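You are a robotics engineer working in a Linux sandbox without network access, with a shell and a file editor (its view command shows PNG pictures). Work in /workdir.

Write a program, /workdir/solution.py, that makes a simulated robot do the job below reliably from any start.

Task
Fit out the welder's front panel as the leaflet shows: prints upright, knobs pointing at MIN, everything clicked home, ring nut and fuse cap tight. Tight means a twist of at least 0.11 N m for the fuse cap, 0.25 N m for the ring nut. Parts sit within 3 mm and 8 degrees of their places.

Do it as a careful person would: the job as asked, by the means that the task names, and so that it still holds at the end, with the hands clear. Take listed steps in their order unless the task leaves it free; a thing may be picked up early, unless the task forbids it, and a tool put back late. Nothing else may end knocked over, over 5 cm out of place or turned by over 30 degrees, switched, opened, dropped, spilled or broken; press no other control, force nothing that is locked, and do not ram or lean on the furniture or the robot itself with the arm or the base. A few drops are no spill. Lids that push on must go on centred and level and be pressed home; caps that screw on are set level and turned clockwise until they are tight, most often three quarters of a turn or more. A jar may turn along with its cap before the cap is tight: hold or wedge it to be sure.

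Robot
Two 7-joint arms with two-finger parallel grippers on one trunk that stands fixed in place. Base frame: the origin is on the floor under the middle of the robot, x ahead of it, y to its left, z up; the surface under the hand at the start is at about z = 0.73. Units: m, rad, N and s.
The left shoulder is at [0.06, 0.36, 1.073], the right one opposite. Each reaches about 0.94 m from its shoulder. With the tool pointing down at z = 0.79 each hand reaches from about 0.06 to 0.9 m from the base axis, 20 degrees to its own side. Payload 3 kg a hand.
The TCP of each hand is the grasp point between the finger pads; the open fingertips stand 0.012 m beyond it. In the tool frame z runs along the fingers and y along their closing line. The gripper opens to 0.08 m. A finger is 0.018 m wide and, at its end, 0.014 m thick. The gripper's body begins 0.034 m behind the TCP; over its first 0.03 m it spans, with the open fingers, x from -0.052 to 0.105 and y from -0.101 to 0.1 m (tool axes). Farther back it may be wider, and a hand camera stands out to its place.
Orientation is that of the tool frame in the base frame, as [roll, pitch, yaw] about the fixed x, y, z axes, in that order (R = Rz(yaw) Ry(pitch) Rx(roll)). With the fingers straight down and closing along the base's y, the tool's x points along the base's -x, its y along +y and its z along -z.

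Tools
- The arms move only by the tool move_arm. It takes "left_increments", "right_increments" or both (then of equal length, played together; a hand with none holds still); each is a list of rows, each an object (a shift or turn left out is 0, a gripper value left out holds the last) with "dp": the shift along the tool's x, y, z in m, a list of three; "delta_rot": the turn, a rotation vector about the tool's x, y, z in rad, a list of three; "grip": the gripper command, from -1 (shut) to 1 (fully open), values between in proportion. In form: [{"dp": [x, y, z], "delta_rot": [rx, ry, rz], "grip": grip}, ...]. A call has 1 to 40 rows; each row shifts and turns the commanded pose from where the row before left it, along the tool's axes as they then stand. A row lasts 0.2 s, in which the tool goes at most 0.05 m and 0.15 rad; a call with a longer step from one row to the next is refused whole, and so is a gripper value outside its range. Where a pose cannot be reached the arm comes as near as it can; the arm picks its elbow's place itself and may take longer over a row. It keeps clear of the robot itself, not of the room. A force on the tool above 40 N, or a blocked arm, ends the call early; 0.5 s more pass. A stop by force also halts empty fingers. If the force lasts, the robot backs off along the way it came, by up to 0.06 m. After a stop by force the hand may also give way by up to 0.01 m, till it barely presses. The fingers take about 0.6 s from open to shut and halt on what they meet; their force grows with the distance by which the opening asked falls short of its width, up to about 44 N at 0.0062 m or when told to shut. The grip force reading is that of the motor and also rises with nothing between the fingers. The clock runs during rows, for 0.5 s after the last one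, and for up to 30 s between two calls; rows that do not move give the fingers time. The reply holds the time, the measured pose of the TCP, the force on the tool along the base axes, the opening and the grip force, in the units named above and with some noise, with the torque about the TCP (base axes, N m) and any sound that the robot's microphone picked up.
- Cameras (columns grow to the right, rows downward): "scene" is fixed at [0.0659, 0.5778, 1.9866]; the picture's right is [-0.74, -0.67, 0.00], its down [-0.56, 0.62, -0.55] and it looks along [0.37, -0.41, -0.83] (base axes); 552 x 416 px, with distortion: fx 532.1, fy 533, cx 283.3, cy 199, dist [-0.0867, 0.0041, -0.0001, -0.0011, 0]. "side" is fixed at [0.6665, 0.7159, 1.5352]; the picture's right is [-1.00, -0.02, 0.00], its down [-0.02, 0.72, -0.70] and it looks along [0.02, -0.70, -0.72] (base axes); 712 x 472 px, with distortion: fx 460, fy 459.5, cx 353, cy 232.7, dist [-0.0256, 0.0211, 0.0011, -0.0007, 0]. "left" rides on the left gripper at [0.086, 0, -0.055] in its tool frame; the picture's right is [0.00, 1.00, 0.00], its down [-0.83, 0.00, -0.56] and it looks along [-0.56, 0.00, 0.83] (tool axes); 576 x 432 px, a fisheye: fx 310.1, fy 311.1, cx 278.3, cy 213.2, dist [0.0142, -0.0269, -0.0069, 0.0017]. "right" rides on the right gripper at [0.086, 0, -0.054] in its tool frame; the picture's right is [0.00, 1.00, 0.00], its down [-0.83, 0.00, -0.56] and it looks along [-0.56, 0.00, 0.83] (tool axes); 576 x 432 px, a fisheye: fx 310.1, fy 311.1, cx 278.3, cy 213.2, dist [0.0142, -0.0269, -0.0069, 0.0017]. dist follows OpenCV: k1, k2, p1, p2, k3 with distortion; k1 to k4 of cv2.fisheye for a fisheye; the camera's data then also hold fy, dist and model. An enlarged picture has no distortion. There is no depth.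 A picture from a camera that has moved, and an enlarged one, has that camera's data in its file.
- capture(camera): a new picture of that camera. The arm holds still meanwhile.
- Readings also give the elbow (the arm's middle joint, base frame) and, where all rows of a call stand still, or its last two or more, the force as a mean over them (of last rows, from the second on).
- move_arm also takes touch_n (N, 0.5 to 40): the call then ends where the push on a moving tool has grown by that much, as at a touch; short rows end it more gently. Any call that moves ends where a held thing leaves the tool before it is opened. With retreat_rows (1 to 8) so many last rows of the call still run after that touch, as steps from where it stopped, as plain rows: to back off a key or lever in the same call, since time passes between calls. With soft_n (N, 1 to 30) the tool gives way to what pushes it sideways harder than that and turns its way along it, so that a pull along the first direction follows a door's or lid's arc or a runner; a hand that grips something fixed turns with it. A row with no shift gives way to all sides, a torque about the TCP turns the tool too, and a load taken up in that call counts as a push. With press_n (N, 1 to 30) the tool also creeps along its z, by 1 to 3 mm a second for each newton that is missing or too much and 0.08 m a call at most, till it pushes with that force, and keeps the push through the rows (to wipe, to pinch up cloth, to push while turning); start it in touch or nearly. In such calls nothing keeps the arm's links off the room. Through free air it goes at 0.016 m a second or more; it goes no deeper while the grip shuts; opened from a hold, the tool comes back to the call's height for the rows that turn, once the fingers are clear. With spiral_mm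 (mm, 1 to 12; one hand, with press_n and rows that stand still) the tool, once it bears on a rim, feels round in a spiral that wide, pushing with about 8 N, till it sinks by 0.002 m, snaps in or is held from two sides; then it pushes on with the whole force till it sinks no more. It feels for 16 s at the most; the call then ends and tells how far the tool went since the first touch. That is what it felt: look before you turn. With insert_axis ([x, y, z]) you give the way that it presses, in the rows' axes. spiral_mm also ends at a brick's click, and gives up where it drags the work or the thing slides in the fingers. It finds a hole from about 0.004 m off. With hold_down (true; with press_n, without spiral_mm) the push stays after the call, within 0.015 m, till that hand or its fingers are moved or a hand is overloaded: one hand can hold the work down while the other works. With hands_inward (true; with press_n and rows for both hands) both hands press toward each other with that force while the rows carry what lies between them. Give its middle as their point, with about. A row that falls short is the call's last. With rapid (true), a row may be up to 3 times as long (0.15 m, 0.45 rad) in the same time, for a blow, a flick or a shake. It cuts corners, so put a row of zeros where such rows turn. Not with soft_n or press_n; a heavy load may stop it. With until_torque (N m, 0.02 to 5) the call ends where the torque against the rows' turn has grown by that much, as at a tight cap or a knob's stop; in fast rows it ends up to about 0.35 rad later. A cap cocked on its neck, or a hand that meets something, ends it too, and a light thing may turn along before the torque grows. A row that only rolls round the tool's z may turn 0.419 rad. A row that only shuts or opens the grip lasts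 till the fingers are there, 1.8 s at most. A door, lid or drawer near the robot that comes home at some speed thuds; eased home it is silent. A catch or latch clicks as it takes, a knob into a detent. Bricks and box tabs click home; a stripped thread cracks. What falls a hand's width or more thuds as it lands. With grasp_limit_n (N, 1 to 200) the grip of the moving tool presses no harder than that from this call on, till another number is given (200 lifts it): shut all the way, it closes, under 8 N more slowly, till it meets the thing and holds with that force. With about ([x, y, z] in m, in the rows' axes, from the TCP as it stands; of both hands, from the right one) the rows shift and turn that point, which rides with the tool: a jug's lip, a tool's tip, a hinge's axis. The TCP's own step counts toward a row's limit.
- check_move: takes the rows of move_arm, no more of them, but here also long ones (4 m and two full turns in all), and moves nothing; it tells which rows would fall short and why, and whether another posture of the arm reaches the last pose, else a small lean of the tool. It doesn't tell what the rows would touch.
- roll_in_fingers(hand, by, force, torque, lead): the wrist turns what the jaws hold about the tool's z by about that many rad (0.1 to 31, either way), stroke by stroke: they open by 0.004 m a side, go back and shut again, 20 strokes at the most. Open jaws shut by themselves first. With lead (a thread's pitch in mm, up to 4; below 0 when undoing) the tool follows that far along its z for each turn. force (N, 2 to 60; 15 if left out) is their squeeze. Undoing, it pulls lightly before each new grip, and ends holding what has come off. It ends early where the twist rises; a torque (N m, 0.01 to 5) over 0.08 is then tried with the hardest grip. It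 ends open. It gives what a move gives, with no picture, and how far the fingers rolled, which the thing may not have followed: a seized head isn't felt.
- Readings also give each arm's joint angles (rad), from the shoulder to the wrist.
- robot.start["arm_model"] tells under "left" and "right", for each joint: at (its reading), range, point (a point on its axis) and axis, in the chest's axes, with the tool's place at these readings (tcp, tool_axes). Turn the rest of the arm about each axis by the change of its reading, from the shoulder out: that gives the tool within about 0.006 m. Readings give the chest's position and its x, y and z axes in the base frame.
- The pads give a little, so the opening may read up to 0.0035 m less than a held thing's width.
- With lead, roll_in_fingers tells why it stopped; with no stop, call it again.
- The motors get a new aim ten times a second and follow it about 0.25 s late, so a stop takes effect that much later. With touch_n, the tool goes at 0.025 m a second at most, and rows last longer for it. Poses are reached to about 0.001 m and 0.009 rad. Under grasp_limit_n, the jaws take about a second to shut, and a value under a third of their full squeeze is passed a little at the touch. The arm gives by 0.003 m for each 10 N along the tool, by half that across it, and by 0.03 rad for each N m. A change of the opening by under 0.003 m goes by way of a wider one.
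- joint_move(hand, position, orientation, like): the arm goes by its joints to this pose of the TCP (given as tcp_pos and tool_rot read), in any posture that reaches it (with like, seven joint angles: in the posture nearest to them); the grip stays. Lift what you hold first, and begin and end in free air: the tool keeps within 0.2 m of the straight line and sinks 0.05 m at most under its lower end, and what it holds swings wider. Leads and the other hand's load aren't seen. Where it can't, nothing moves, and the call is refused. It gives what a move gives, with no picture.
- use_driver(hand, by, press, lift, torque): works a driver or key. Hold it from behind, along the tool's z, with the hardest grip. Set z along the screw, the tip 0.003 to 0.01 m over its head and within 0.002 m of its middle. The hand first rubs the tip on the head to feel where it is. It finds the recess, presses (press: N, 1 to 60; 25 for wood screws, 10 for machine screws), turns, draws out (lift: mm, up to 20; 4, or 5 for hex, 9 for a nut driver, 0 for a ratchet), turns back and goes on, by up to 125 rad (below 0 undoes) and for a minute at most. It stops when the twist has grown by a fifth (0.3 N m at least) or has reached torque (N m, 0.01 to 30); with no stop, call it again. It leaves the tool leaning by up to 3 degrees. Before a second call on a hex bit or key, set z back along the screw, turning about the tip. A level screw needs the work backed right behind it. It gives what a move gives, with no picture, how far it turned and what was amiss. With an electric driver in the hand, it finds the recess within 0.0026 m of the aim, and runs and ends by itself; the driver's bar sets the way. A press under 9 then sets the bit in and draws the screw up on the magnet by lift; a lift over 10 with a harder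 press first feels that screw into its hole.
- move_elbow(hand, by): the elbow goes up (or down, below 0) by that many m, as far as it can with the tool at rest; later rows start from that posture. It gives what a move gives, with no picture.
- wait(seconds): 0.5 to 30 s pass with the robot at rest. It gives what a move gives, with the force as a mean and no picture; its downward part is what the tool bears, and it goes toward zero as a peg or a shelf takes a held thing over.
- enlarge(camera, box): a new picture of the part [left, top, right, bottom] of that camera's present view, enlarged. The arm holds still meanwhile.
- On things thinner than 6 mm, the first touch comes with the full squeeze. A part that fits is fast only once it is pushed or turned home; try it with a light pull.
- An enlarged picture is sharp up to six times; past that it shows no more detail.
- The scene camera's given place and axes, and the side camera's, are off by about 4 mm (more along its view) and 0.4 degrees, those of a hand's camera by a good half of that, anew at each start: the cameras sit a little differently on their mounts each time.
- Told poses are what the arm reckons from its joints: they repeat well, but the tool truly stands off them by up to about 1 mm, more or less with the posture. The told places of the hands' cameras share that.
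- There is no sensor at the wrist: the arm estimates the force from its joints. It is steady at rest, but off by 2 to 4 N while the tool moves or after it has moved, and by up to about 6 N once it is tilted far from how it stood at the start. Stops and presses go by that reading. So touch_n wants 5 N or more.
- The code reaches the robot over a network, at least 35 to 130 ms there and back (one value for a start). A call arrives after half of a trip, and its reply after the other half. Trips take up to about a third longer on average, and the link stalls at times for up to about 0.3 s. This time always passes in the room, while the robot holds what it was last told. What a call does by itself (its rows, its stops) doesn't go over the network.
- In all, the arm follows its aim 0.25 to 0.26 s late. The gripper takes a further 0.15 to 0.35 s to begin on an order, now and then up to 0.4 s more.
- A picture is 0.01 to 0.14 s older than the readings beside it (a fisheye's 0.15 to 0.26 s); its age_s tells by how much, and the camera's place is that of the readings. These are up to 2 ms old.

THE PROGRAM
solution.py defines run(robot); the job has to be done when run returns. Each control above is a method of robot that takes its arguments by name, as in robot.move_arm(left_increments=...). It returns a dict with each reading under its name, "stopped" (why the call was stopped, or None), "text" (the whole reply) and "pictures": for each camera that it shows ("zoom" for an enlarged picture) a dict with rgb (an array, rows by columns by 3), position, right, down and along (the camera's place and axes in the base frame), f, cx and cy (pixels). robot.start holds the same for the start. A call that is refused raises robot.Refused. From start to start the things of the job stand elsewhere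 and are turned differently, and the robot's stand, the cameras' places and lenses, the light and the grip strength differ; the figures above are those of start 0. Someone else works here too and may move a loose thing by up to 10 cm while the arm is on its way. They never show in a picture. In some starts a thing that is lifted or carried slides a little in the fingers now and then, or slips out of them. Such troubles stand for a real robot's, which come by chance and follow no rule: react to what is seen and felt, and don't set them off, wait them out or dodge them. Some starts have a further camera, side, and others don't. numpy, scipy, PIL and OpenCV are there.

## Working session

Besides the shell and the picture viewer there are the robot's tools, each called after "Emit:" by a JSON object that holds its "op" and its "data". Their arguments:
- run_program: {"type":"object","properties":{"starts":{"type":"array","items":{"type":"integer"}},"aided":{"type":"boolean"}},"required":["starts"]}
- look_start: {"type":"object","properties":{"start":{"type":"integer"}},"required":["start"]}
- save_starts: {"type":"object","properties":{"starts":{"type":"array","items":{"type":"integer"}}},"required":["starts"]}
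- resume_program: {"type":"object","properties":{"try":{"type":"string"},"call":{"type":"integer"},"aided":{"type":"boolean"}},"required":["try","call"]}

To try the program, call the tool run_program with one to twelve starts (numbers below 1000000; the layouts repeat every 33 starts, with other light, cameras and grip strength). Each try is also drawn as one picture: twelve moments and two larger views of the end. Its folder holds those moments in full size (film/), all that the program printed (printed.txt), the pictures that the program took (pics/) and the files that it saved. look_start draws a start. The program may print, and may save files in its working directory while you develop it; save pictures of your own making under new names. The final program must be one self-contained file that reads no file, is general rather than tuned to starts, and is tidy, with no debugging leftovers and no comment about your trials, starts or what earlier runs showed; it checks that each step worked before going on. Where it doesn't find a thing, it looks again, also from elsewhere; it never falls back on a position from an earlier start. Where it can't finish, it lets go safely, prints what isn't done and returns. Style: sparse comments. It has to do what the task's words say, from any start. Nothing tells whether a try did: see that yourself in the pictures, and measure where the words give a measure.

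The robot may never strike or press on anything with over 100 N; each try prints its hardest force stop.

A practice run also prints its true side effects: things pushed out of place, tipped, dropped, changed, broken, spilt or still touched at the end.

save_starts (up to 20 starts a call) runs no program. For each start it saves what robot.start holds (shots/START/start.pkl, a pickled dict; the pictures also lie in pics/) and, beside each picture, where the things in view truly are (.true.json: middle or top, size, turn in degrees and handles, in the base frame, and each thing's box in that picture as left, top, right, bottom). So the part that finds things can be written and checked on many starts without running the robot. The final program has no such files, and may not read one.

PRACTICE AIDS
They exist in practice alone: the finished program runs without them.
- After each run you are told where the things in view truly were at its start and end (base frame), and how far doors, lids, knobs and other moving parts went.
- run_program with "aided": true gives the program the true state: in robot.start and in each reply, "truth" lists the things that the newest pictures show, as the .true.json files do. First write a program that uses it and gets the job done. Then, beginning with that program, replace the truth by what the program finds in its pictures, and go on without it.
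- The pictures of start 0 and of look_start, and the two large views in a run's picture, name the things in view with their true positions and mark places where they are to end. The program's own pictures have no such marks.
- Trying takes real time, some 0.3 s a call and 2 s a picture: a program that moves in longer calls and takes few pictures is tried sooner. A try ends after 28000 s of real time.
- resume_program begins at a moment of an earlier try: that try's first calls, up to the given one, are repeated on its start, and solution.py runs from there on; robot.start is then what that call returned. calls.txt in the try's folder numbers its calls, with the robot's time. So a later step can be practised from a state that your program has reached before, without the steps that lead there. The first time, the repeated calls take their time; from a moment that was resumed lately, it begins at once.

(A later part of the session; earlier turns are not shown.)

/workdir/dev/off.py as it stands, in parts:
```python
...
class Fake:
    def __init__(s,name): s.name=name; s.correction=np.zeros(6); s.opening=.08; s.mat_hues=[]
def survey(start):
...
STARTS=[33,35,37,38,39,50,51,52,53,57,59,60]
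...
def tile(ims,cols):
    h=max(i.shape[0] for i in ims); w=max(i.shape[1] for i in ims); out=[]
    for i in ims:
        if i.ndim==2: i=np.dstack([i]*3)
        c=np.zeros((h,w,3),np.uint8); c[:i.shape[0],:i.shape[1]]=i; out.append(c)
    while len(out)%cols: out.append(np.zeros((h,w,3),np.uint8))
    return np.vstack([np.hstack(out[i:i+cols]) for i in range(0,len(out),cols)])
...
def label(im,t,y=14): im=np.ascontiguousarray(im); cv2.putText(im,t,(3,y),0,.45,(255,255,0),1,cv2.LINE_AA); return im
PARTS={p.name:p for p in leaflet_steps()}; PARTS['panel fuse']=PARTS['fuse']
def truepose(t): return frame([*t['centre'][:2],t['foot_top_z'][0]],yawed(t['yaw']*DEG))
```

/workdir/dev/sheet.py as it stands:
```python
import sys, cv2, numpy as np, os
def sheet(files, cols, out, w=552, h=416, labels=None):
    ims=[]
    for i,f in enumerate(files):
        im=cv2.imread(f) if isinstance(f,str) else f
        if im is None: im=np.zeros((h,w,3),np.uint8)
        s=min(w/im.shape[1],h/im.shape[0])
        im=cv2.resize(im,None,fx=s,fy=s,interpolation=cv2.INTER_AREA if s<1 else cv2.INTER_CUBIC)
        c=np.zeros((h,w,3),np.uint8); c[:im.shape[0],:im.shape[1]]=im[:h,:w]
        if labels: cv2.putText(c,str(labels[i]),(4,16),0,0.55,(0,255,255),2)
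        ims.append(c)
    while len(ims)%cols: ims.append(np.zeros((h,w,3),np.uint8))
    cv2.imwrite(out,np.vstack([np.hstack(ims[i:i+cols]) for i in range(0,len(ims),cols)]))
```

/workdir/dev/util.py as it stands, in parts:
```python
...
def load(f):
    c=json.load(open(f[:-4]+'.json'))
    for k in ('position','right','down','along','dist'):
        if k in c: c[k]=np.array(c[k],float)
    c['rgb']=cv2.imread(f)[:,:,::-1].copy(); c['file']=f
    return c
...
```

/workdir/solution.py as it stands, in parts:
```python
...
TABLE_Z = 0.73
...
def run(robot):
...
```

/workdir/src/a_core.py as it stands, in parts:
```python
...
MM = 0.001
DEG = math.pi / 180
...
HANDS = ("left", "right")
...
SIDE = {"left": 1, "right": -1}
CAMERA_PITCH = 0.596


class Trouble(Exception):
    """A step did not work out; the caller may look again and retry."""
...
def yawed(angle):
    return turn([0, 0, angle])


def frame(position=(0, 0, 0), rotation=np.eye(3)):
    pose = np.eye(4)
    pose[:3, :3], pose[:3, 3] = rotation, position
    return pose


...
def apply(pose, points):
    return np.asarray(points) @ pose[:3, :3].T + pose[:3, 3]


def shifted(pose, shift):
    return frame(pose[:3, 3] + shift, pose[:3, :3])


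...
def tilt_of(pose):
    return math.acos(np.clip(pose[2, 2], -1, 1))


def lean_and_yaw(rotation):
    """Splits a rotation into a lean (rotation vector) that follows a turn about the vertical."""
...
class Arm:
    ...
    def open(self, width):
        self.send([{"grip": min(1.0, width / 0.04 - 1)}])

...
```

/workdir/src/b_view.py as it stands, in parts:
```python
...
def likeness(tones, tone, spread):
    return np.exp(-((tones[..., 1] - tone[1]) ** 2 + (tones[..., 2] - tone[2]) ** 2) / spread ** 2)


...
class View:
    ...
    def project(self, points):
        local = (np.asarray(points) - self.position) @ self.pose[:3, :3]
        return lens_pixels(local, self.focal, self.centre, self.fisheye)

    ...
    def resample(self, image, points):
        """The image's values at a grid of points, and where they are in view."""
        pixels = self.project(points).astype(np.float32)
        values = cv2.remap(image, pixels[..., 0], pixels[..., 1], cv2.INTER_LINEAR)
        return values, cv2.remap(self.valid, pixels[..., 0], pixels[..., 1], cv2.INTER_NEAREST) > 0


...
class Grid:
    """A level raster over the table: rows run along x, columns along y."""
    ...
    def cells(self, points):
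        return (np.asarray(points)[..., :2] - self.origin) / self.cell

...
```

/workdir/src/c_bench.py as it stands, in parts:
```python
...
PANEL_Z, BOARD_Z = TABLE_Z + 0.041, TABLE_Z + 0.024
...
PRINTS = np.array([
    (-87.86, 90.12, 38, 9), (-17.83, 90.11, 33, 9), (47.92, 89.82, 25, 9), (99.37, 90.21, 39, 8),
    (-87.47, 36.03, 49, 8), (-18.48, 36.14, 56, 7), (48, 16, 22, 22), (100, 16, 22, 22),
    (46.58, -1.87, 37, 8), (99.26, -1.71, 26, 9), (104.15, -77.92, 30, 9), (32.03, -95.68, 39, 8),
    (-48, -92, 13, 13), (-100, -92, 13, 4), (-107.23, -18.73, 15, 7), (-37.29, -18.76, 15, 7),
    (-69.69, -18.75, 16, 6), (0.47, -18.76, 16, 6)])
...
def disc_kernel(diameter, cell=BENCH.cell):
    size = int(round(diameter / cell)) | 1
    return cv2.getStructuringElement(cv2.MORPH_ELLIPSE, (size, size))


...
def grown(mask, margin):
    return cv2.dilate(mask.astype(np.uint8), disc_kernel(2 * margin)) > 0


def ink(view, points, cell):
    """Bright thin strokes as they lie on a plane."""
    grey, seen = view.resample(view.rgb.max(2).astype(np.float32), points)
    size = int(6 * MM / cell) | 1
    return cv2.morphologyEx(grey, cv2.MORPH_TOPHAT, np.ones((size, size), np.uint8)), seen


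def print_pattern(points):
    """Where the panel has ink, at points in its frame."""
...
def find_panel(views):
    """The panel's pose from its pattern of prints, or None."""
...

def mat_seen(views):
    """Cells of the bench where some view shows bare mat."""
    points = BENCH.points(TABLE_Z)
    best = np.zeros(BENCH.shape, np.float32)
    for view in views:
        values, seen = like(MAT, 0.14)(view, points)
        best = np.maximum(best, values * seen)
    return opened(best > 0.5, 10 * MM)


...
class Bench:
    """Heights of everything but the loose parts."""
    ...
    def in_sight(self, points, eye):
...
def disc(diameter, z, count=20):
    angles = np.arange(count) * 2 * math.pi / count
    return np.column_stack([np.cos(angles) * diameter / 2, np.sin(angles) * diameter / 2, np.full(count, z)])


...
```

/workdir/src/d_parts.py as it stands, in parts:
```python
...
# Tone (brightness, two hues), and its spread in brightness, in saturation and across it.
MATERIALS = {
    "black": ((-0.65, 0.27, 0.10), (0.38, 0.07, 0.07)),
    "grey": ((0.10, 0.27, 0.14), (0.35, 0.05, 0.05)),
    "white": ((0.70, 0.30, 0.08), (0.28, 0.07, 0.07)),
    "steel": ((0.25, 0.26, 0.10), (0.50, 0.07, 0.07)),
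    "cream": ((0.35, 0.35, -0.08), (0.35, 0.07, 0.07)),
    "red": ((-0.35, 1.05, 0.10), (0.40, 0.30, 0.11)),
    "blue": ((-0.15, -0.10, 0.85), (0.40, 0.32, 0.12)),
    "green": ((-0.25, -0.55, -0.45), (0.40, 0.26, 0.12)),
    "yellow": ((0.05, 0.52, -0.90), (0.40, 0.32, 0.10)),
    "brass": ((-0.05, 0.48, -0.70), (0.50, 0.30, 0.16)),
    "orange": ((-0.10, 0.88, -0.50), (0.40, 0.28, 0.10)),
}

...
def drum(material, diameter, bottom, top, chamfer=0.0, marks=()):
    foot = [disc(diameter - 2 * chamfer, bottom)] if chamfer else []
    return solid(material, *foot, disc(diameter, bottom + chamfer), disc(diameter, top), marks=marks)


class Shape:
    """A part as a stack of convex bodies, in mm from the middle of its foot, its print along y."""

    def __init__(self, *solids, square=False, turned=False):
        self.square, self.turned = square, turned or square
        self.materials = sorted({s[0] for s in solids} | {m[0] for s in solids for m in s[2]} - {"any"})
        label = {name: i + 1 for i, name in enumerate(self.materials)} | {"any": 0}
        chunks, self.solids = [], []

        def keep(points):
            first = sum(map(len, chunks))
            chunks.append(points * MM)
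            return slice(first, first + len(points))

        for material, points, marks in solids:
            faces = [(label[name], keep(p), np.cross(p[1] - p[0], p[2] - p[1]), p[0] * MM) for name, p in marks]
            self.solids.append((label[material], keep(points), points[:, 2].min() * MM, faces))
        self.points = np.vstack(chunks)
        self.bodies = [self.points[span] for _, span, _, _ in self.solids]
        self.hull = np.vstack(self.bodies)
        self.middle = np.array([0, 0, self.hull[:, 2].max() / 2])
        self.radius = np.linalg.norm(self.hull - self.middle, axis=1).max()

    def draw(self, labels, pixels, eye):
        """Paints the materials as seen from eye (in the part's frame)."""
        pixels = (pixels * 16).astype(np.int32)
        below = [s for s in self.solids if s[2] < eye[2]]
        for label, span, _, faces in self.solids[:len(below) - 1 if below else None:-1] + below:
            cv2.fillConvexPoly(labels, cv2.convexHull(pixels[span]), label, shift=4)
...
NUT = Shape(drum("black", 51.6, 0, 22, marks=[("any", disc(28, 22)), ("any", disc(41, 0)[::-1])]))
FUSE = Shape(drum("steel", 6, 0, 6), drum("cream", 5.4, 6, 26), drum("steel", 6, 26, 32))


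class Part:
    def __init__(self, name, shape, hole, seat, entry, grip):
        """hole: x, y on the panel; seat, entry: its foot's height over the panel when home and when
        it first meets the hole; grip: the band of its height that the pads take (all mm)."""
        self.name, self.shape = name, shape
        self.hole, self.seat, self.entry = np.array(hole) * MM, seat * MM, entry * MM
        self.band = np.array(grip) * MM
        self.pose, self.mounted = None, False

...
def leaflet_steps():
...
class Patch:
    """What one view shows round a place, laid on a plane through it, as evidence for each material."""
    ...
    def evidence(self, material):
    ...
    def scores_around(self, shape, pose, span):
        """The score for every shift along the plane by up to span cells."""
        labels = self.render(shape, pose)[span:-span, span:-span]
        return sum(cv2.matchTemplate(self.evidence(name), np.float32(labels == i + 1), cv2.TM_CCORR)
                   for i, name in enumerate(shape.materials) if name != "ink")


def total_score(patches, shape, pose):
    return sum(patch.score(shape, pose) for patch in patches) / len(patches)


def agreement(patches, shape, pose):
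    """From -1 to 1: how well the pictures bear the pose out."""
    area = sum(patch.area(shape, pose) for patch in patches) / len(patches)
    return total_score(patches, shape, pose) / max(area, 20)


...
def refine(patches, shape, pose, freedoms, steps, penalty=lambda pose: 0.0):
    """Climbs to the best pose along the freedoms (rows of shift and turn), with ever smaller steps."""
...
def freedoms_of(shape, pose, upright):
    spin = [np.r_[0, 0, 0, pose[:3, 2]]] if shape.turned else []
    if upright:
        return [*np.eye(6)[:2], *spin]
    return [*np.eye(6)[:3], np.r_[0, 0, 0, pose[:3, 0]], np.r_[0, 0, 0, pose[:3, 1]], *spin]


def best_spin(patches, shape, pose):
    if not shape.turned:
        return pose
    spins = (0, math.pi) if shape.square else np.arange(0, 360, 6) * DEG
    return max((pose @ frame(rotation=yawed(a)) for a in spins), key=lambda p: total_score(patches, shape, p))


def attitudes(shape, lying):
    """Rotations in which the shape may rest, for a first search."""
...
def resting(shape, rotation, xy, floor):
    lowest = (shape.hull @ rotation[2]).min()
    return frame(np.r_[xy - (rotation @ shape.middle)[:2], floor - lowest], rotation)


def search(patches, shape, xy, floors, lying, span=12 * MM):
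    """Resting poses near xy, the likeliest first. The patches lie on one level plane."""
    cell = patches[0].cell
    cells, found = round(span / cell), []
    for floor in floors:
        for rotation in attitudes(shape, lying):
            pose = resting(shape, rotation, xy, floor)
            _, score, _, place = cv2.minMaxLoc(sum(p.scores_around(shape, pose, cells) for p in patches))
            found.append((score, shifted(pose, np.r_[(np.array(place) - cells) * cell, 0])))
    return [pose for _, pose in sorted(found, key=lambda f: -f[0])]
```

View /workdir/view/a.png

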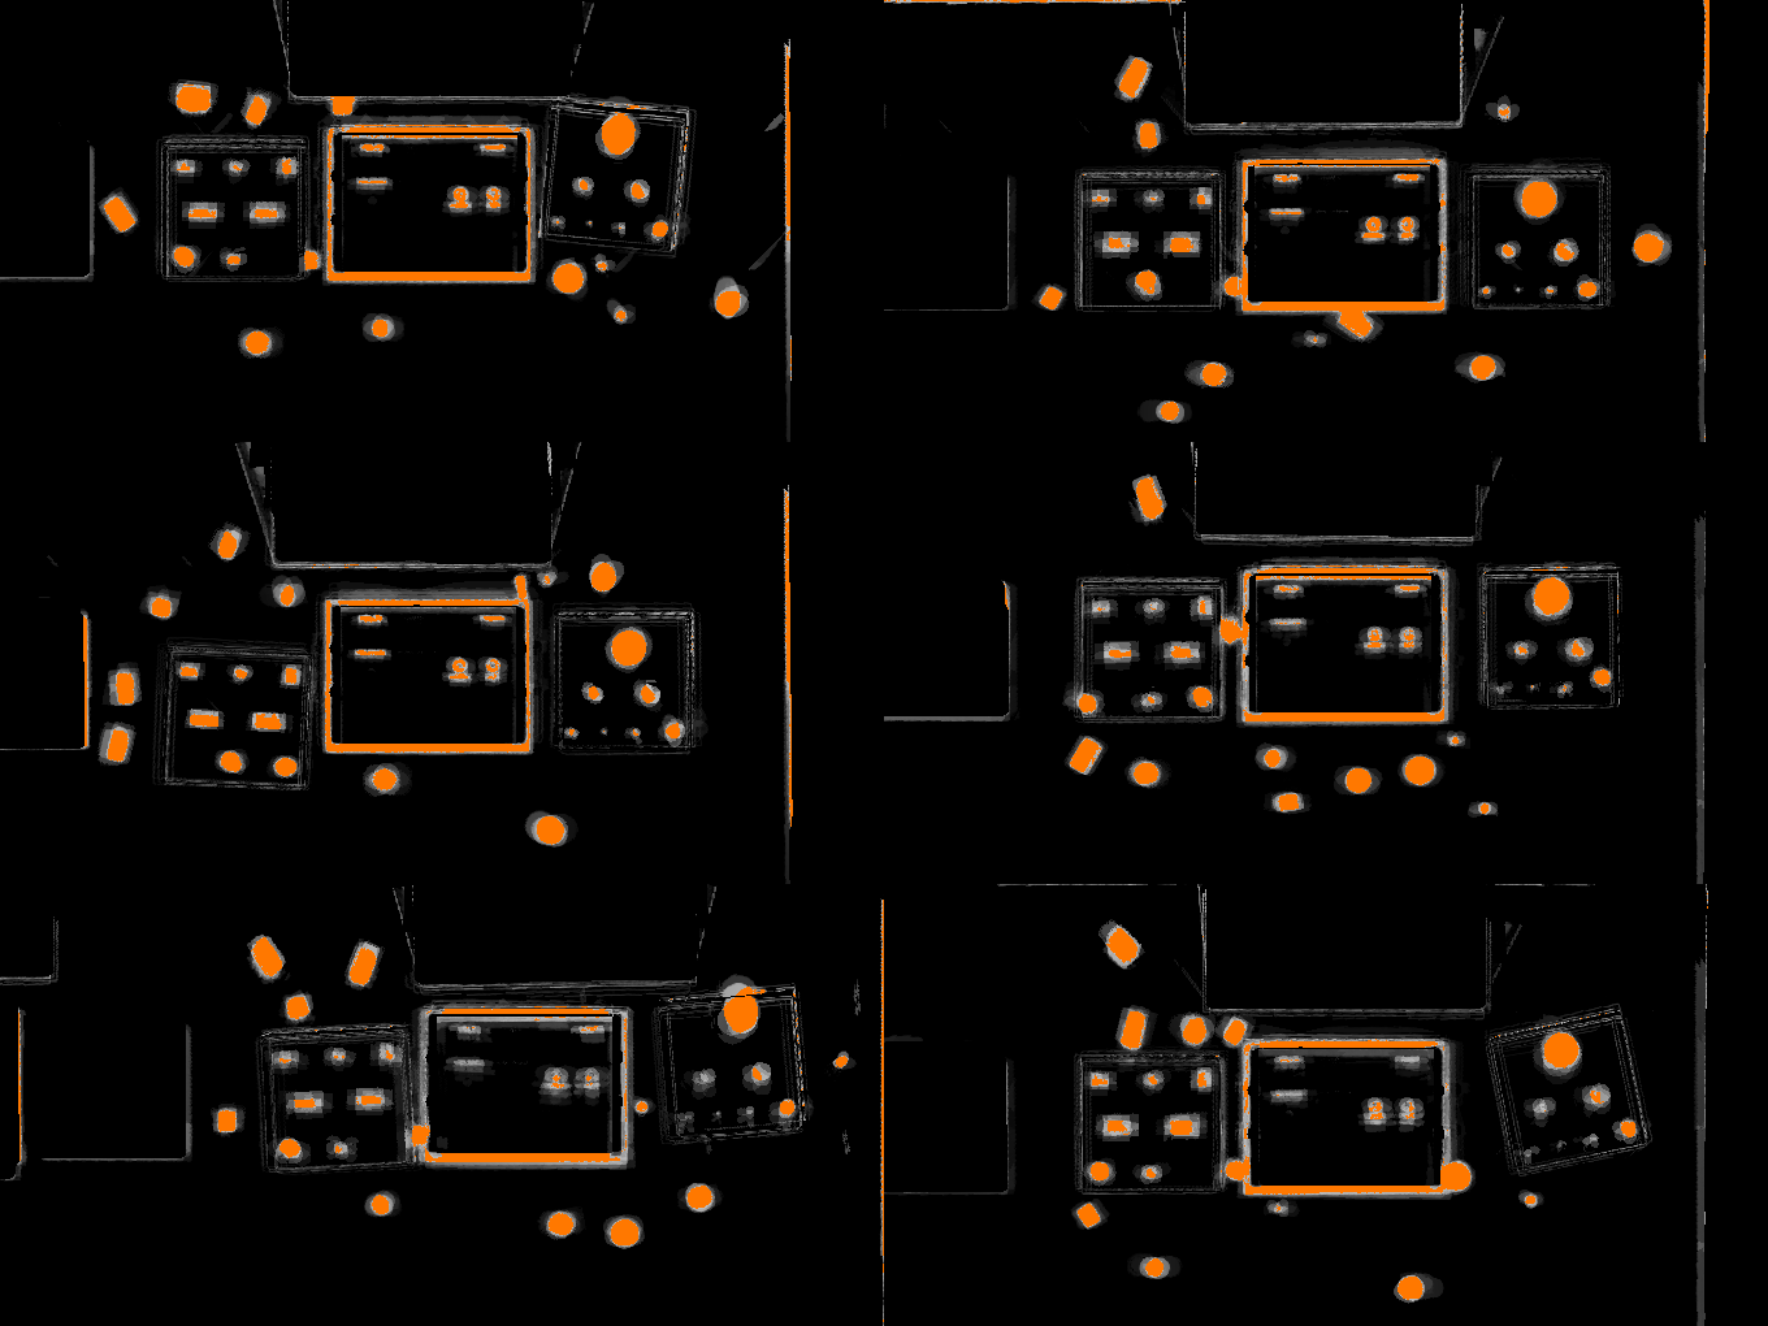

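```bash
cd /workdir; python3 - <<'EOF'
s=open('src/c_bench.py').read()
s=s.replace('''def mat_seen(views):''','''def print_sightings(view, panel):
    """The prints that a view shows clearly: their points on the panel, and their pixels."""
    grid = Grid((-0.15, 0.15), (-0.12, 0.12), 0.5 * MM)
    local = grid.points(0)
    strokes, seen = ink(view, apply(panel, local), grid.cell)
    strokes *= seen
    pattern = print_pattern(local)[24:-24, 24:-24]
    scores = cv2.matchTemplate(np.sqrt(strokes), pattern - pattern.mean(), cv2.TM_CCORR)
    shift = np.array(cv2.minMaxLoc(scores)[3][::-1]) - 24
    points, pixels = [], []
    for x, y, width, height in PRINTS * MM:
        middle = grid.cells((x, y)) + shift
        for _ in range(2):
            low, high = (np.round(middle + side * (np.array([width, height]) / 2 + 2 * MM) / grid.cell).astype(int)
                         for side in (-1, 1))
            window = slice(max(low[0], 0), high[0] + 1), slice(max(low[1], 0), high[1] + 1)
            bright = np.percentile(strokes[window], 95)
            if not seen[window].all() or bright < 15:
                break
            middle = ndimage.center_of_mass(np.clip(strokes[window] / bright - 0.3, 0, 0.5)) + np.maximum(low, 0)
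        else:
            if np.linalg.norm(middle - shift - grid.cells((x, y))) * grid.cell < 3 * MM:
                points.append((x, y, 0))
                pixels.append(view.project(apply(panel, grid.at(middle, 0))))
    return np.array(points), np.array(pixels)


def calibrate(views, panel):
    """Fits the hand cameras' mounts and the panel's pose to the prints.

    Returns the panel's pose, and its pose as each arm reckons places."""
    hands = {view.arm.name: view.arm for view in views}
    for _ in range(2):
        sightings = [(view, *print_sightings(view, panel)) for view in views]
        sightings = [s for s in sightings if len(s[1]) >= 6]
        if {s[0].arm.name for s in sightings} != set(HANDS):
            raise Trouble("the panel's prints are not clear")

        def panels(x):
            common = frame(panel[:3, 3] + x[:3], yawed(x[3]) @ panel[:3, :3])
            return common, {"left": shifted(common, x[4:7]), "right": shifted(common, -x[4:7])}

        def misfit(x):
            common, own = panels(x)
            mounts, wobbles = dict(zip(HANDS, x[7:19].reshape(2, 6))), x[19:].reshape(-1, 6)
            errors = [[(common[2, 3] - PANEL_Z) / (0.5 * MM)], x[4:7] / (0.4 * MM),
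                      x[7:19] / np.tile([3 * MM] * 3 + [0.004] * 3, 2),
                      (wobbles / ([0.3 * MM] * 3 + [0.001] * 3)).ravel()]
            for (view, points, pixels), wobble in zip(sightings, wobbles):
                view.place(mounts[view.arm.name] + wobble)
                off = (view.project(apply(own[view.arm.name], points)) - pixels).ravel() / 0.25
                errors.append(off / (1 + off ** 2 / 4) ** 0.25)
            return np.concatenate(errors)

        start = np.zeros(19 + 6 * len(sightings))
        start[7:19] = np.concatenate([hands[name].correction for name in HANDS])
        fit = least_squares(misfit, start, x_scale=MM, max_nfev=15)
        panel, own = panels(fit.x)
        for name, mount in zip(HANDS, fit.x[7:19].reshape(2, 6)):
            hands[name].correction = mount
        for view in views:
            view.place(view.arm.correction)
    DEBUG['cal'] = fit, sightings
    return panel, own


def mat_seen(views):''')
open('src/c_bench.py','w').write(s)

s=open('src/d_parts.py').read()
s=s.replace("""    def __init__(self, *solids, square=False, turned=False):
        self.square, self.turned = square, turned or square
""","""    def __init__(self, *solids, square=False, turned=False):
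        self.parts, self.square, self.turned = solids, square, turned or square
""")
s=s.replace("""        self.radius = np.linalg.norm(self.hull - self.middle, axis=1).max()
""","""        self.radius = np.linalg.norm(self.hull - self.middle, axis=1).max()
        self.foot = self.hull[:, 2].min()

    def head(self):
        \"\"\"What shows of the part when its stem is in a hole.\"\"\"
        return Shape(*self.parts[1:], square=self.square, turned=self.turned) if self.parts[1:] else self
""")
s=s.replace("self.middle = np.array([0, 0, self.hull[:, 2].max() / 2])","self.middle = np.array([0, 0, (self.hull[:, 2].min() + self.hull[:, 2].max()) / 2])")
s=s.replace("""drum("steel", 6, 26, 32))
""","""drum("steel", 6, 26, 32))
FUSE_IN_HOLE = Shape(drum("black", 7.6, 20, 20.1), drum("any", 6, 20.1, 30.5), drum("steel", 6, 30.5, 32))
""")
s=s.replace("""        self.name, self.shape = name, shape
""","""        self.name, self.shape = name, shape
        self.head = FUSE_IN_HOLE if shape is FUSE else shape.head()
""")
s=s.replace("def search(patches, shape, xy, floors, lying, span=12 * MM):","def search(patches, shape, xy, floor, lying, span=10 * MM):")
s=s.replace("""    for floor in floors:
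        for rotation in attitudes(shape, lying):
            pose = resting(shape, rotation, xy, floor)
            _, score, _, place = cv2.minMaxLoc(sum(p.scores_around(shape, pose, cells) for p in patches))
            found.append((score, shifted(pose, np.r_[(np.array(place) - cells) * cell, 0])))
""","""    for rotation in attitudes(shape, lying):
        pose = resting(shape, rotation, xy, floor)
        _, score, _, place = cv2.minMaxLoc(sum(p.scores_around(shape, pose, cells) for p in patches))
        found.append((score, shifted(pose, np.r_[(np.array(place) - cells) * cell, 0])))
""")
open('src/d_parts.py','w').write(s)
s=open('src/a_core.py').read()
s=s.replace("CAMERA_PITCH = 0.596\n","CAMERA_PITCH = 0.596\nDEBUG = {}\n")
open('src/a_core.py','w').write(s)
EOF
cat > /tmp/t.py <<'EOF'
exec(open('/workdir/dev/off.py').read())
import time
out={}
for s in STARTS:
    V,T=survey(s); P=find_panel(V); t0=time.time(); P,own=calibrate(V,P); fit,S=DEBUG['cal']
    print(s,P[:3,3]*1000,round(lean_and_yaw(P[:3,:3])[1]/DEG,2),fit.x[4:7]*1000,len(S),np.std(fit.fun[16+6*len(S):]).round(2),round(time.time()-t0,1))
    B=Bench(V,P); out[s]=(P,B,{v.arm.name:v.arm.correction for v in V})
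pickle.dump(out,open('/tmp/bench.pkl','wb'))
EOF
python3 /tmp/t.py
```

```text
33 [658.88  -70.074 770.8  ] -89.92 [-0.164  0.077  0.336] 13 1.1 6.5
35 [711.883 -71.251 770.918] -89.88 [ 0.022 -0.049 -0.116] 10 1.26 4.9
37 [708.384 -21.592 771.167] -89.87 [-0.09  -0.02   0.154] 13 1.15 5.1
38 [ 660.214 -168.674  770.69 ] -89.9 [ 0.124 -0.005 -0.006] 12 1.3 7.4
39 [657.957 -68.937 771.04 ] -89.84 [ 0.033 -0.079 -0.309] 13 1.17 5.2
50 [659.997 -20.622 771.127] -89.87 [ 0.116  0.01  -0.02 ] 14 1.09 5.4
51 [709.539 -69.911 770.89 ] -89.92 [-0.076 -0.011 -0.004] 11 1.13 4.7
52 [ 705.914 -169.784  771.545] -89.86 [ 0.148  0.006 -0.242] 11 1.11 4.7
53 [ 711.139 -118.359  771.44 ] -89.92 [ 0.09  -0.021 -0.427] 10 1.06 4.9
57 [705.821 -19.191 771.868] -89.98 [ 0.072 -0.042 -0.314] 11 1.21 4.6
59 [660.583  30.252 770.852] -89.86 [ 0.285  0.015 -0.116] 13 1.21 6.3
60 [657.968 -70.48  771.969] -89.89 [ 0.146 -0.025  0.067] 13 1.32 5.9
```

```bash
cd /workdir; cat > src/e_find.py <<'EOF'


# ---------------------------------------------------------------- finding the parts

def standing_out(views, bench):
    """For each cell, how surely something stands there on the mat, a board or the panel."""
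    rim = grown(bench.jig, 3 * MM) & (grown(~bench.panel, 8 * MM))
    cells = np.argwhere(~grown(bench.foreign, 6 * MM) & ~grown(bench.floor > 1.5, 30 * MM) & ~rim)
    where = tuple(cells.T)
    on_panel = bench.panel[where].astype(int)
    sure = np.zeros(BENCH.shape, np.float32)
    levels = np.array([9, 17, 25]) * MM
    total, weights = np.zeros((3, len(cells))), np.full((3, len(cells)), 0.05)
    for view in views:
        mat = likeness(view.tones, MAT, 0.12)
        board = likeness(view.tones, BOARD, 0.06) * (view.tones[..., 0] > -0.3)
        panel = np.maximum(likeness(view.tones, PANEL_FACE, 0.2), likeness(view.tones, (0, *NEUTRAL), 0.2))
        odd = 1 - np.minimum(2 * np.dstack([np.maximum(mat, board), panel]), 1)
        for i, level in enumerate(levels):
            points = BENCH.at(cells, level)
            points[:, 2] += bench.floor[where]
            rays = view.position - points
            steep = rays[:, 2] / np.linalg.norm(rays, axis=1)
            near = np.flatnonzero(steep > 0.65)
            columns, rows = np.round(view.project(points[near])).astype(int).T
            inside = (columns >= 0) & (columns < odd.shape[1]) & (rows >= 0) & (rows < odd.shape[0])
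            near, rows, columns = near[inside], rows[inside], columns[inside]
            weight = steep[near] ** 4 * view.valid[rows, columns] * bench.in_sight(points[near], view.position)
            total[i, near] += weight * odd[rows, columns, on_panel[near]]
            weights[i, near] += weight
    sure[where] = (total / weights).max(0)
    return sure


def sites_of(sure):
    """The middles of the things that stand out, the largest first."""
    solid_cells = ndimage.binary_fill_holes(sure > 0.5)
    depth = cv2.GaussianBlur(cv2.distanceTransform(np.uint8(solid_cells), cv2.DIST_L2, 5), (0, 0), 1)
    peaks = np.argwhere((depth == cv2.dilate(depth, disc_kernel(18 * MM))) & (depth > 0.55))
    sites = []
    for cell in sorted(peaks, key=lambda c: -depth[tuple(c)]):
        if all(np.linalg.norm(cell - other) > 1.2 * depth[tuple(other)] + 4 for other in sites):
            sites.append(cell)
    return [BENCH.at(cell, 0)[:2] for cell in sites[:70]]


def best_views(views, point, bench, count):
    """Views that show the point well, from different sides."""
    ring = point + disc(0.03, 0, 8)
    worth = {}
    for view in views:
        ray = view.position - point
        shown = (view.resample(view.valid, ring[None])[1][0] & bench.in_sight(ring, view.position)).mean()
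        if shown > 0.3:
            worth[view] = shown * ray[2] ** 2 / np.linalg.norm(ray) ** 4
    chosen = []
    while worth and len(chosen) < count:
        chosen.append(max(worth, key=worth.get))
        del worth[chosen[-1]]
    return chosen


class Guess:
    def __init__(self, part, shape, pose, patches):
        self.part, self.shape, self.pose = part, shape, pose
        self.score, self.agreement = total_score(patches, shape, pose), agreement(patches, shape, pose)
        self.middle = apply(pose, shape.middle)

    def overlaps(self, other):
        return np.linalg.norm((self.middle - other.middle)[:2]) < 0.42 * (self.shape.radius + other.shape.radius)


def shows_colour(patches, shape):
    """Whether there is any of the shape's most telling material near the patches' middle."""
    material = next(m for m in reversed(MATERIALS) if m in shape.materials)
    half, span = patches[0].half, round(0.03 / patches[0].cell)
    middle = slice(half - span, half + span)
    return max(np.maximum(p.evidence(material)[middle, middle], 0).sum() for p in patches) > 12


def upright_guesses(part, patches, xy, bench, fine=(1.5 * MM,)):
    guesses = []
    around = bench.height(xy + disc(0.02, 0, 8)[:, :2])
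    for floor in (TABLE_Z, BOARD_Z, PANEL_Z):
        if np.abs(around - floor).min() > 8 * MM:
            continue
        for shape in {part.shape, part.head} if floor == BOARD_Z else [part.shape]:
            pose = best_spin(patches, shape, search(patches, shape, xy, floor, False)[0])
            pose = refine(patches, shape, pose, freedoms_of(shape, pose, True), fine)
            guesses.append(Guess(part, shape, pose, patches))
    return guesses


def lying_guesses(part, patches, xy, bench, tries=1, fine=(2 * MM,)):
    shape, floor = part.shape, float(np.median(bench.height(xy + disc(0.012, 0, 7)[:, :2])))
    starts = []
    for pose in search(patches, shape, xy, floor, True):
        if len(starts) < tries and all(pose[:3, 2] @ other[:3, 2] < 0.85 for other in starts):
            starts.append(pose)
    return [free_guess(part, patches, pose, bench, fine) for pose in starts]


def free_guess(part, patches, pose, bench, fine):
    shape = part.shape

    def sunk(trial):
        return 3 * (max(TABLE_Z - apply(trial, shape.hull)[:, 2].min(), 0) / MM) ** 2

    for step in fine:
        pose = best_spin(patches, shape, pose)
        pose = refine(patches, shape, pose, freedoms_of(shape, pose, False), [step], sunk)
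    return Guess(part, shape, pose, patches)


def share_out(guesses):
    """Each part's best guess, no two in one place."""
    chosen = {}
    for guess in sorted(guesses, key=lambda g: -g.score * max(g.agreement, 0.01)):
        if guess.part not in chosen and guess.agreement > 0.12 and not any(map(guess.overlaps, chosen.values())):
            chosen[guess.part] = guess
    return chosen


def locate(parts, views, bench, wanted=lambda xy: True):
    """Guesses where the parts are, from wide views."""
    sites = []
    for xy in filter(wanted, sites_of(standing_out(views, bench))):
        point = np.r_[xy, bench.height(xy) + 14 * MM]
        patches = [Patch(view, frame(point), 0.055, 1.25 * MM, bench) for view in best_views(views, point, bench, 4)]
        if patches:
            sites.append((xy, patches))
    guesses = [guess for part in parts for xy, patches in sites if shows_colour(patches, part.shape)
               for guess in upright_guesses(part, patches, xy, bench)]
    chosen = share_out(guesses)
    sure = [guess for guess in chosen.values() if guess.agreement > 0.55]
    for part in set(parts) - {guess.part for guess in sure}:
        for xy, patches in sites:
            taken = any(np.linalg.norm(g.middle[:2] - xy) < 12 * MM and g.shape.materials[0] != "black" for g in sure)
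            if not taken and (shows_colour(patches, part.shape) or "knob" in part.name):
                guesses += lying_guesses(part, patches, xy, bench)
    DEBUG['sites'] = sites; DEBUG['guesses'] = guesses
    return share_out(guesses)
EOF
cat > /tmp/t.py <<'EOF'
exec(open('/workdir/dev/off.py').read())
import time
D=pickle.load(open('/tmp/bench.pkl','rb')); parts=leaflet_steps()
for s in [int(a) for a in sys.argv[1:]] or STARTS:
    V,T=survey(s); P,B,C=D[s]; T['fuse']=T.get('panel fuse')
    for v in V: v.place(C[v.arm.name])
    t0=time.time(); G=locate(parts,V,B); o=[]
    for p in parts:
        t=T[p.name]; g=G.get(p); n=p.name[:2]+p.name.split()[-1][0]
        if g is None: o.append(n+' MISSING'); continue
        e=np.linalg.norm((apply(g.pose,p.shape.middle)-t['centre'])[:2])*1000; tl=tilt_of(g.pose)/DEG
        o.append(f"{n}{g.agreement:.2f}".replace('0.','.')+(f" E{e:.0f}" if e>4.5 else '')+(f" T{tl:.0f}/{t['tilt']}" if tl>1 or t['tilt'] else ''))
    print(s,len(DEBUG['sites']),f'{time.time()-t0:.0f}s',' '.join(o),flush=True)
EOF
(python3 /tmp/t.py 33 35 37 38 39 50 > /tmp/o1 2>&1 &  python3 /tmp/t.py 51 52 53 57 59 60 > /tmp/o2 2>&1; wait); cat /tmp/o1 /tmp/o2
```

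```text
Traceback (most recent call last):
  File "/tmp/t.py", line 7, in <module>
    t0=time.time(); G=locate(parts,V,B); o=[]
                      ~~~~~~^^^^^^^^^^^
  File "/workdir/src/e_find.py", line 133, in locate
    for guess in upright_guesses(part, patches, xy, bench)]
                 ~~~~~~~~~~~~~~~^^^^^^^^^^^^^^^^^^^^^^^^^^
  File "/workdir/src/e_find.py", line 88, in upright_guesses
    pose = best_spin(patches, shape, search(patches, shape, xy, floor, False)[0])
                                     ~~~~~~^^^^^^^^^^^^^^^^^^^^^^^^^^^^^^^^^^
  File "/workdir/src/d_parts.py", line 325, in search
    _, score, _, place = cv2.minMaxLoc(sum(p.scores_around(shape, pose, cells) for p in patches))
                                       ~~~^^^^^^^^^^^^^^^^^^^^^^^^^^^^^^^^^^^^^^^^^^^^^^^^^^^^^^
  File "/workdir/src/d_parts.py", line 325, in <genexpr>
    _, score, _, place = cv2.minMaxLoc(sum(p.scores_around(shape, pose, cells) for p in patches))
                                           ~~~~~~~~~~~~~~~^^^^^^^^^^^^^^^^^^^^
  File "/workdir/src/d_parts.py", line 251, in scores_around
    return sum(cv2.matchTemplate(self.evidence(name), np.float32(labels == i + 1), cv2.TM_CCORR)
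  File "/workdir/src/d_parts.py", line 251, in <genexpr>
    return sum(cv2.matchTemplate(self.evidence(name), np.float32(labels == i + 1), cv2.TM_CCORR)
                                 ~~~~~~~~~~~~~^^^^^^
  File "/workdir/src/d_parts.py", line 223, in evidence
    ratio = (material_density(self.tones, material) + 0.05) / (self.surround + 0.1)
             ~~~~~~~~~~~~~~~~^^^^^^^^^^^^^^^^^^^^^^
  File "/workdir/src/d_parts.py", line 179, in material_density
    tone, spread = MATERIALS[material]
                   ~~~~~~~~~^^^^^^^^^^
KeyError: 'any'
Traceback (most recent call last):
  File "/tmp/t.py", line 7, in <module>
    t0=time.time(); G=locate(parts,V,B); o=[]
                      ~~~~~~^^^^^^^^^^^
  File "/workdir/src/e_find.py", line 133, in locate
    for guess in upright_guesses(part, patches, xy, bench)]
                 ~~~~~~~~~~~~~~~^^^^^^^^^^^^^^^^^^^^^^^^^^
  File "/workdir/src/e_find.py", line 88, in upright_guesses
    pose = best_spin(patches, shape, search(patches, shape, xy, floor, False)[0])
                                     ~~~~~~^^^^^^^^^^^^^^^^^^^^^^^^^^^^^^^^^^
  File "/workdir/src/d_parts.py", line 325, in search
    _, score, _, place = cv2.minMaxLoc(sum(p.scores_around(shape, pose, cells) for p in patches))
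                                       ~~~^^^^^^^^^^^^^^^^^^^^^^^^^^^^^^^^^^^^^^^^^^^^^^^^^^^^^^
  File "/workdir/src/d_parts.py", line 325, in <genexpr>
    _, score, _, place = cv2.minMaxLoc(sum(p.scores_around(shape, pose, cells) for p in patches))
                                           ~~~~~~~~~~~~~~~^^^^^^^^^^^^^^^^^^^^
  File "/workdir/src/d_parts.py", line 251, in scores_around
    return sum(cv2.matchTemplate(self.evidence(name), np.float32(labels == i + 1), cv2.TM_CCORR)
  File "/workdir/src/d_parts.py", line 251, in <genexpr>
    return sum(cv2.matchTemplate(self.evidence(name), np.float32(labels == i + 1), cv2.TM_CCORR)
                                 ~~~~~~~~~~~~~^^^^^^
  File "/workdir/src/d_parts.py", line 223, in evidence
    ratio = (material_density(self.tones, material) + 0.05) / (self.surround + 0.1)
             ~~~~~~~~~~~~~~~~^^^^^^^^^^^^^^^^^^^^^^
  File "/workdir/src/d_parts.py", line 179, in material_density
    tone, spread = MATERIALS[material]
                   ~~~~~~~~~^^^^^^^^^^
KeyError: 'any'
```

```bash
cd /workdir; python3 - <<'EOF'
s=open('src/d_parts.py').read()
s=s.replace("""sorted({s[0] for s in solids} | {m[0] for s in solids for m in s[2]} - {"any"})""","""sorted(({s[0] for s in solids} | {m[0] for s in solids for m in s[2]}) - {"any"})""")
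a=s.index('MATERIALS = {'); b=s.index('}',a)
s=s[:a]+'''MATERIALS = {
    "black": ((-0.65, 0.27, 0.10), (0.38, 0.07, 0.07)),
    "white": ((0.70, 0.30, 0.08), (0.28, 0.07, 0.07)),
    "cream": ((0.35, 0.35, -0.08), (0.35, 0.07, 0.07)),
    "steel": ((0.25, 0.26, 0.10), (0.50, 0.07, 0.07)),
    "grey": ((0.10, 0.27, 0.14), (0.35, 0.05, 0.05)),
    "brass": ((-0.05, 0.48, -0.70), (0.50, 0.30, 0.16)),
    "red": ((-0.35, 1.05, 0.10), (0.40, 0.30, 0.11)),
    "blue": ((-0.15, -0.10, 0.85), (0.40, 0.32, 0.12)),
    "green": ((-0.25, -0.55, -0.45), (0.40, 0.26, 0.12)),
    "yellow": ((0.05, 0.52, -0.90), (0.40, 0.32, 0.10)),
    "orange": ((-0.10, 0.88, -0.50), (0.40, 0.28, 0.10)),
'''+s[b:]
open('src/d_parts.py','w').write(s)
s=open('src/e_find.py').read()
s=s.replace("""            if not taken and (shows_colour(patches, part.shape) or "knob" in part.name):""","""            if not taken and (shows_colour(patches, part.shape) or part.shape.parts[0][0] == "black"):""")
open('src/e_find.py','w').write(s)
EOF
(python3 /tmp/t.py 33 35 37 38 39 50 > /tmp/o1 2>&1 &  python3 /tmp/t.py 51 52 53 57 59 60 > /tmp/o2 2>&1; wait); cat /tmp/o1 /tmp/o2 | tail -20
```

```text
Still running in the background as job /tmp/bash_jobs.1000/f7f3a5b40c08 (pid 2923).
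```

```bash
cat /tmp/o1 /tmp/o2 | tail -20; kill -- -$(cat /tmp/bash_jobs.1000/f7f3a5b40c08/pid); cd /workdir; cat > /tmp/p.py <<'EOF'
exec(open('/workdir/dev/off.py').read())
import cProfile,pstats
cv2.setNumThreads(1)
D=pickle.load(open('/tmp/bench.pkl','rb')); parts=leaflet_steps()
V,T=survey(33); P,B,C=D[33]
for v in V: v.place(C[v.arm.name])
cProfile.run('locate(parts[2:3]+parts[8:9],V,B)','/tmp/prof'); pstats.Stats('/tmp/prof').sort_stats('tottime').print_stats(9)
EOF
OMP_NUM_THREADS=1 OPENBLAS_NUM_THREADS=1 timeout 300 python3 /tmp/p.py | cut -c1-150 | tail -18
```

```text
33 70 273s vom.75 amm.92 E375 T174/16 gar.86 por.68 rel.52 E551 T127/0 ovl.73 E753 T2/0 inb.99 toc.86 rin.39 E1040 fuf1.00 E125 fuc.78 plt.88 mit.65 E225 T170/0 vok.72 spk.82
35 70 119s vom.78 amm.68 gar.74 por.65 rel.56 E559 T114/0 ovl.54 E429 T122/0 inb1.00 toc.83 rin.87 fuf1.00 E130 fuc.86 plt.81 mit.55 vok.72 spk.72
37 70 194s vom.69 amm.63 gar.61 E617 T0/82 por.61 rel.81 E447 T156/0 ovl.62 T10/0 inb.99 toc.82 rin.85 fuf.63 E112 fuc.77 plt.85 mit.57 vok.91 E243 T135/101 spk.74
51 70 256s vom.79 amm.62 gar.64 E587 T74/2 por.71 rel.49 E446 T131/0 ovl.57 E338 T12/0 inb.99 toc.85 rin.87 fuf.61 E444 T128/0 fuc.85 plt.87 mit.49 E295 T143/0 vok.75 spk.79
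52 70 215s vom.71 amm.65 gar.49 E604 por.70 rel.74 E664 T155/0 ovl.83 E452 T121/0 inb.87 E5 toc.77 E5 rin.86 fuf1.00 E147 fuc.76 plt.75 E6 mit.56 E5 T8/0 vok.76 E267 T133/62 spk.74

         1843300 function calls (1837280 primitive calls) in 13.124 seconds

   Ordered by: internal time
   List reduced from 240 to 9 due to restriction <9>

   ncalls  tottime  percall  cumtime  percall filename:lineno(function)
    11772    6.074    0.001    6.074    0.001 {matchTemplate}
      756    0.543    0.001    0.543    0.001 {built-in method scipy.ndimage._nd_image.correlate1d}
        1    0.497    0.497    1.862    1.862 /workdir/src/e_find.py:5(standing_out)
    31106    0.487    0.000    1.339    0.000 /workdir/src/d_parts.py:228(render)
    40322    0.432    0.000    0.432    0.000 {method 'reduce' of 'numpy.ufunc' objects}
     9597    0.353    0.000    0.355    0.000 /workdir/src/b_view.py:128(cells)
    24658    0.328    0.000    0.328    0.000 {method 'nonzero' of 'numpy.ndarray' objects}
    31106    0.300    0.000    0.677    0.000 /workdir/src/d_parts.py:71(draw)
     1566    0.247    0.000    1.188    0.001 /workdir/src/c_bench.py:205(in_sight)
```

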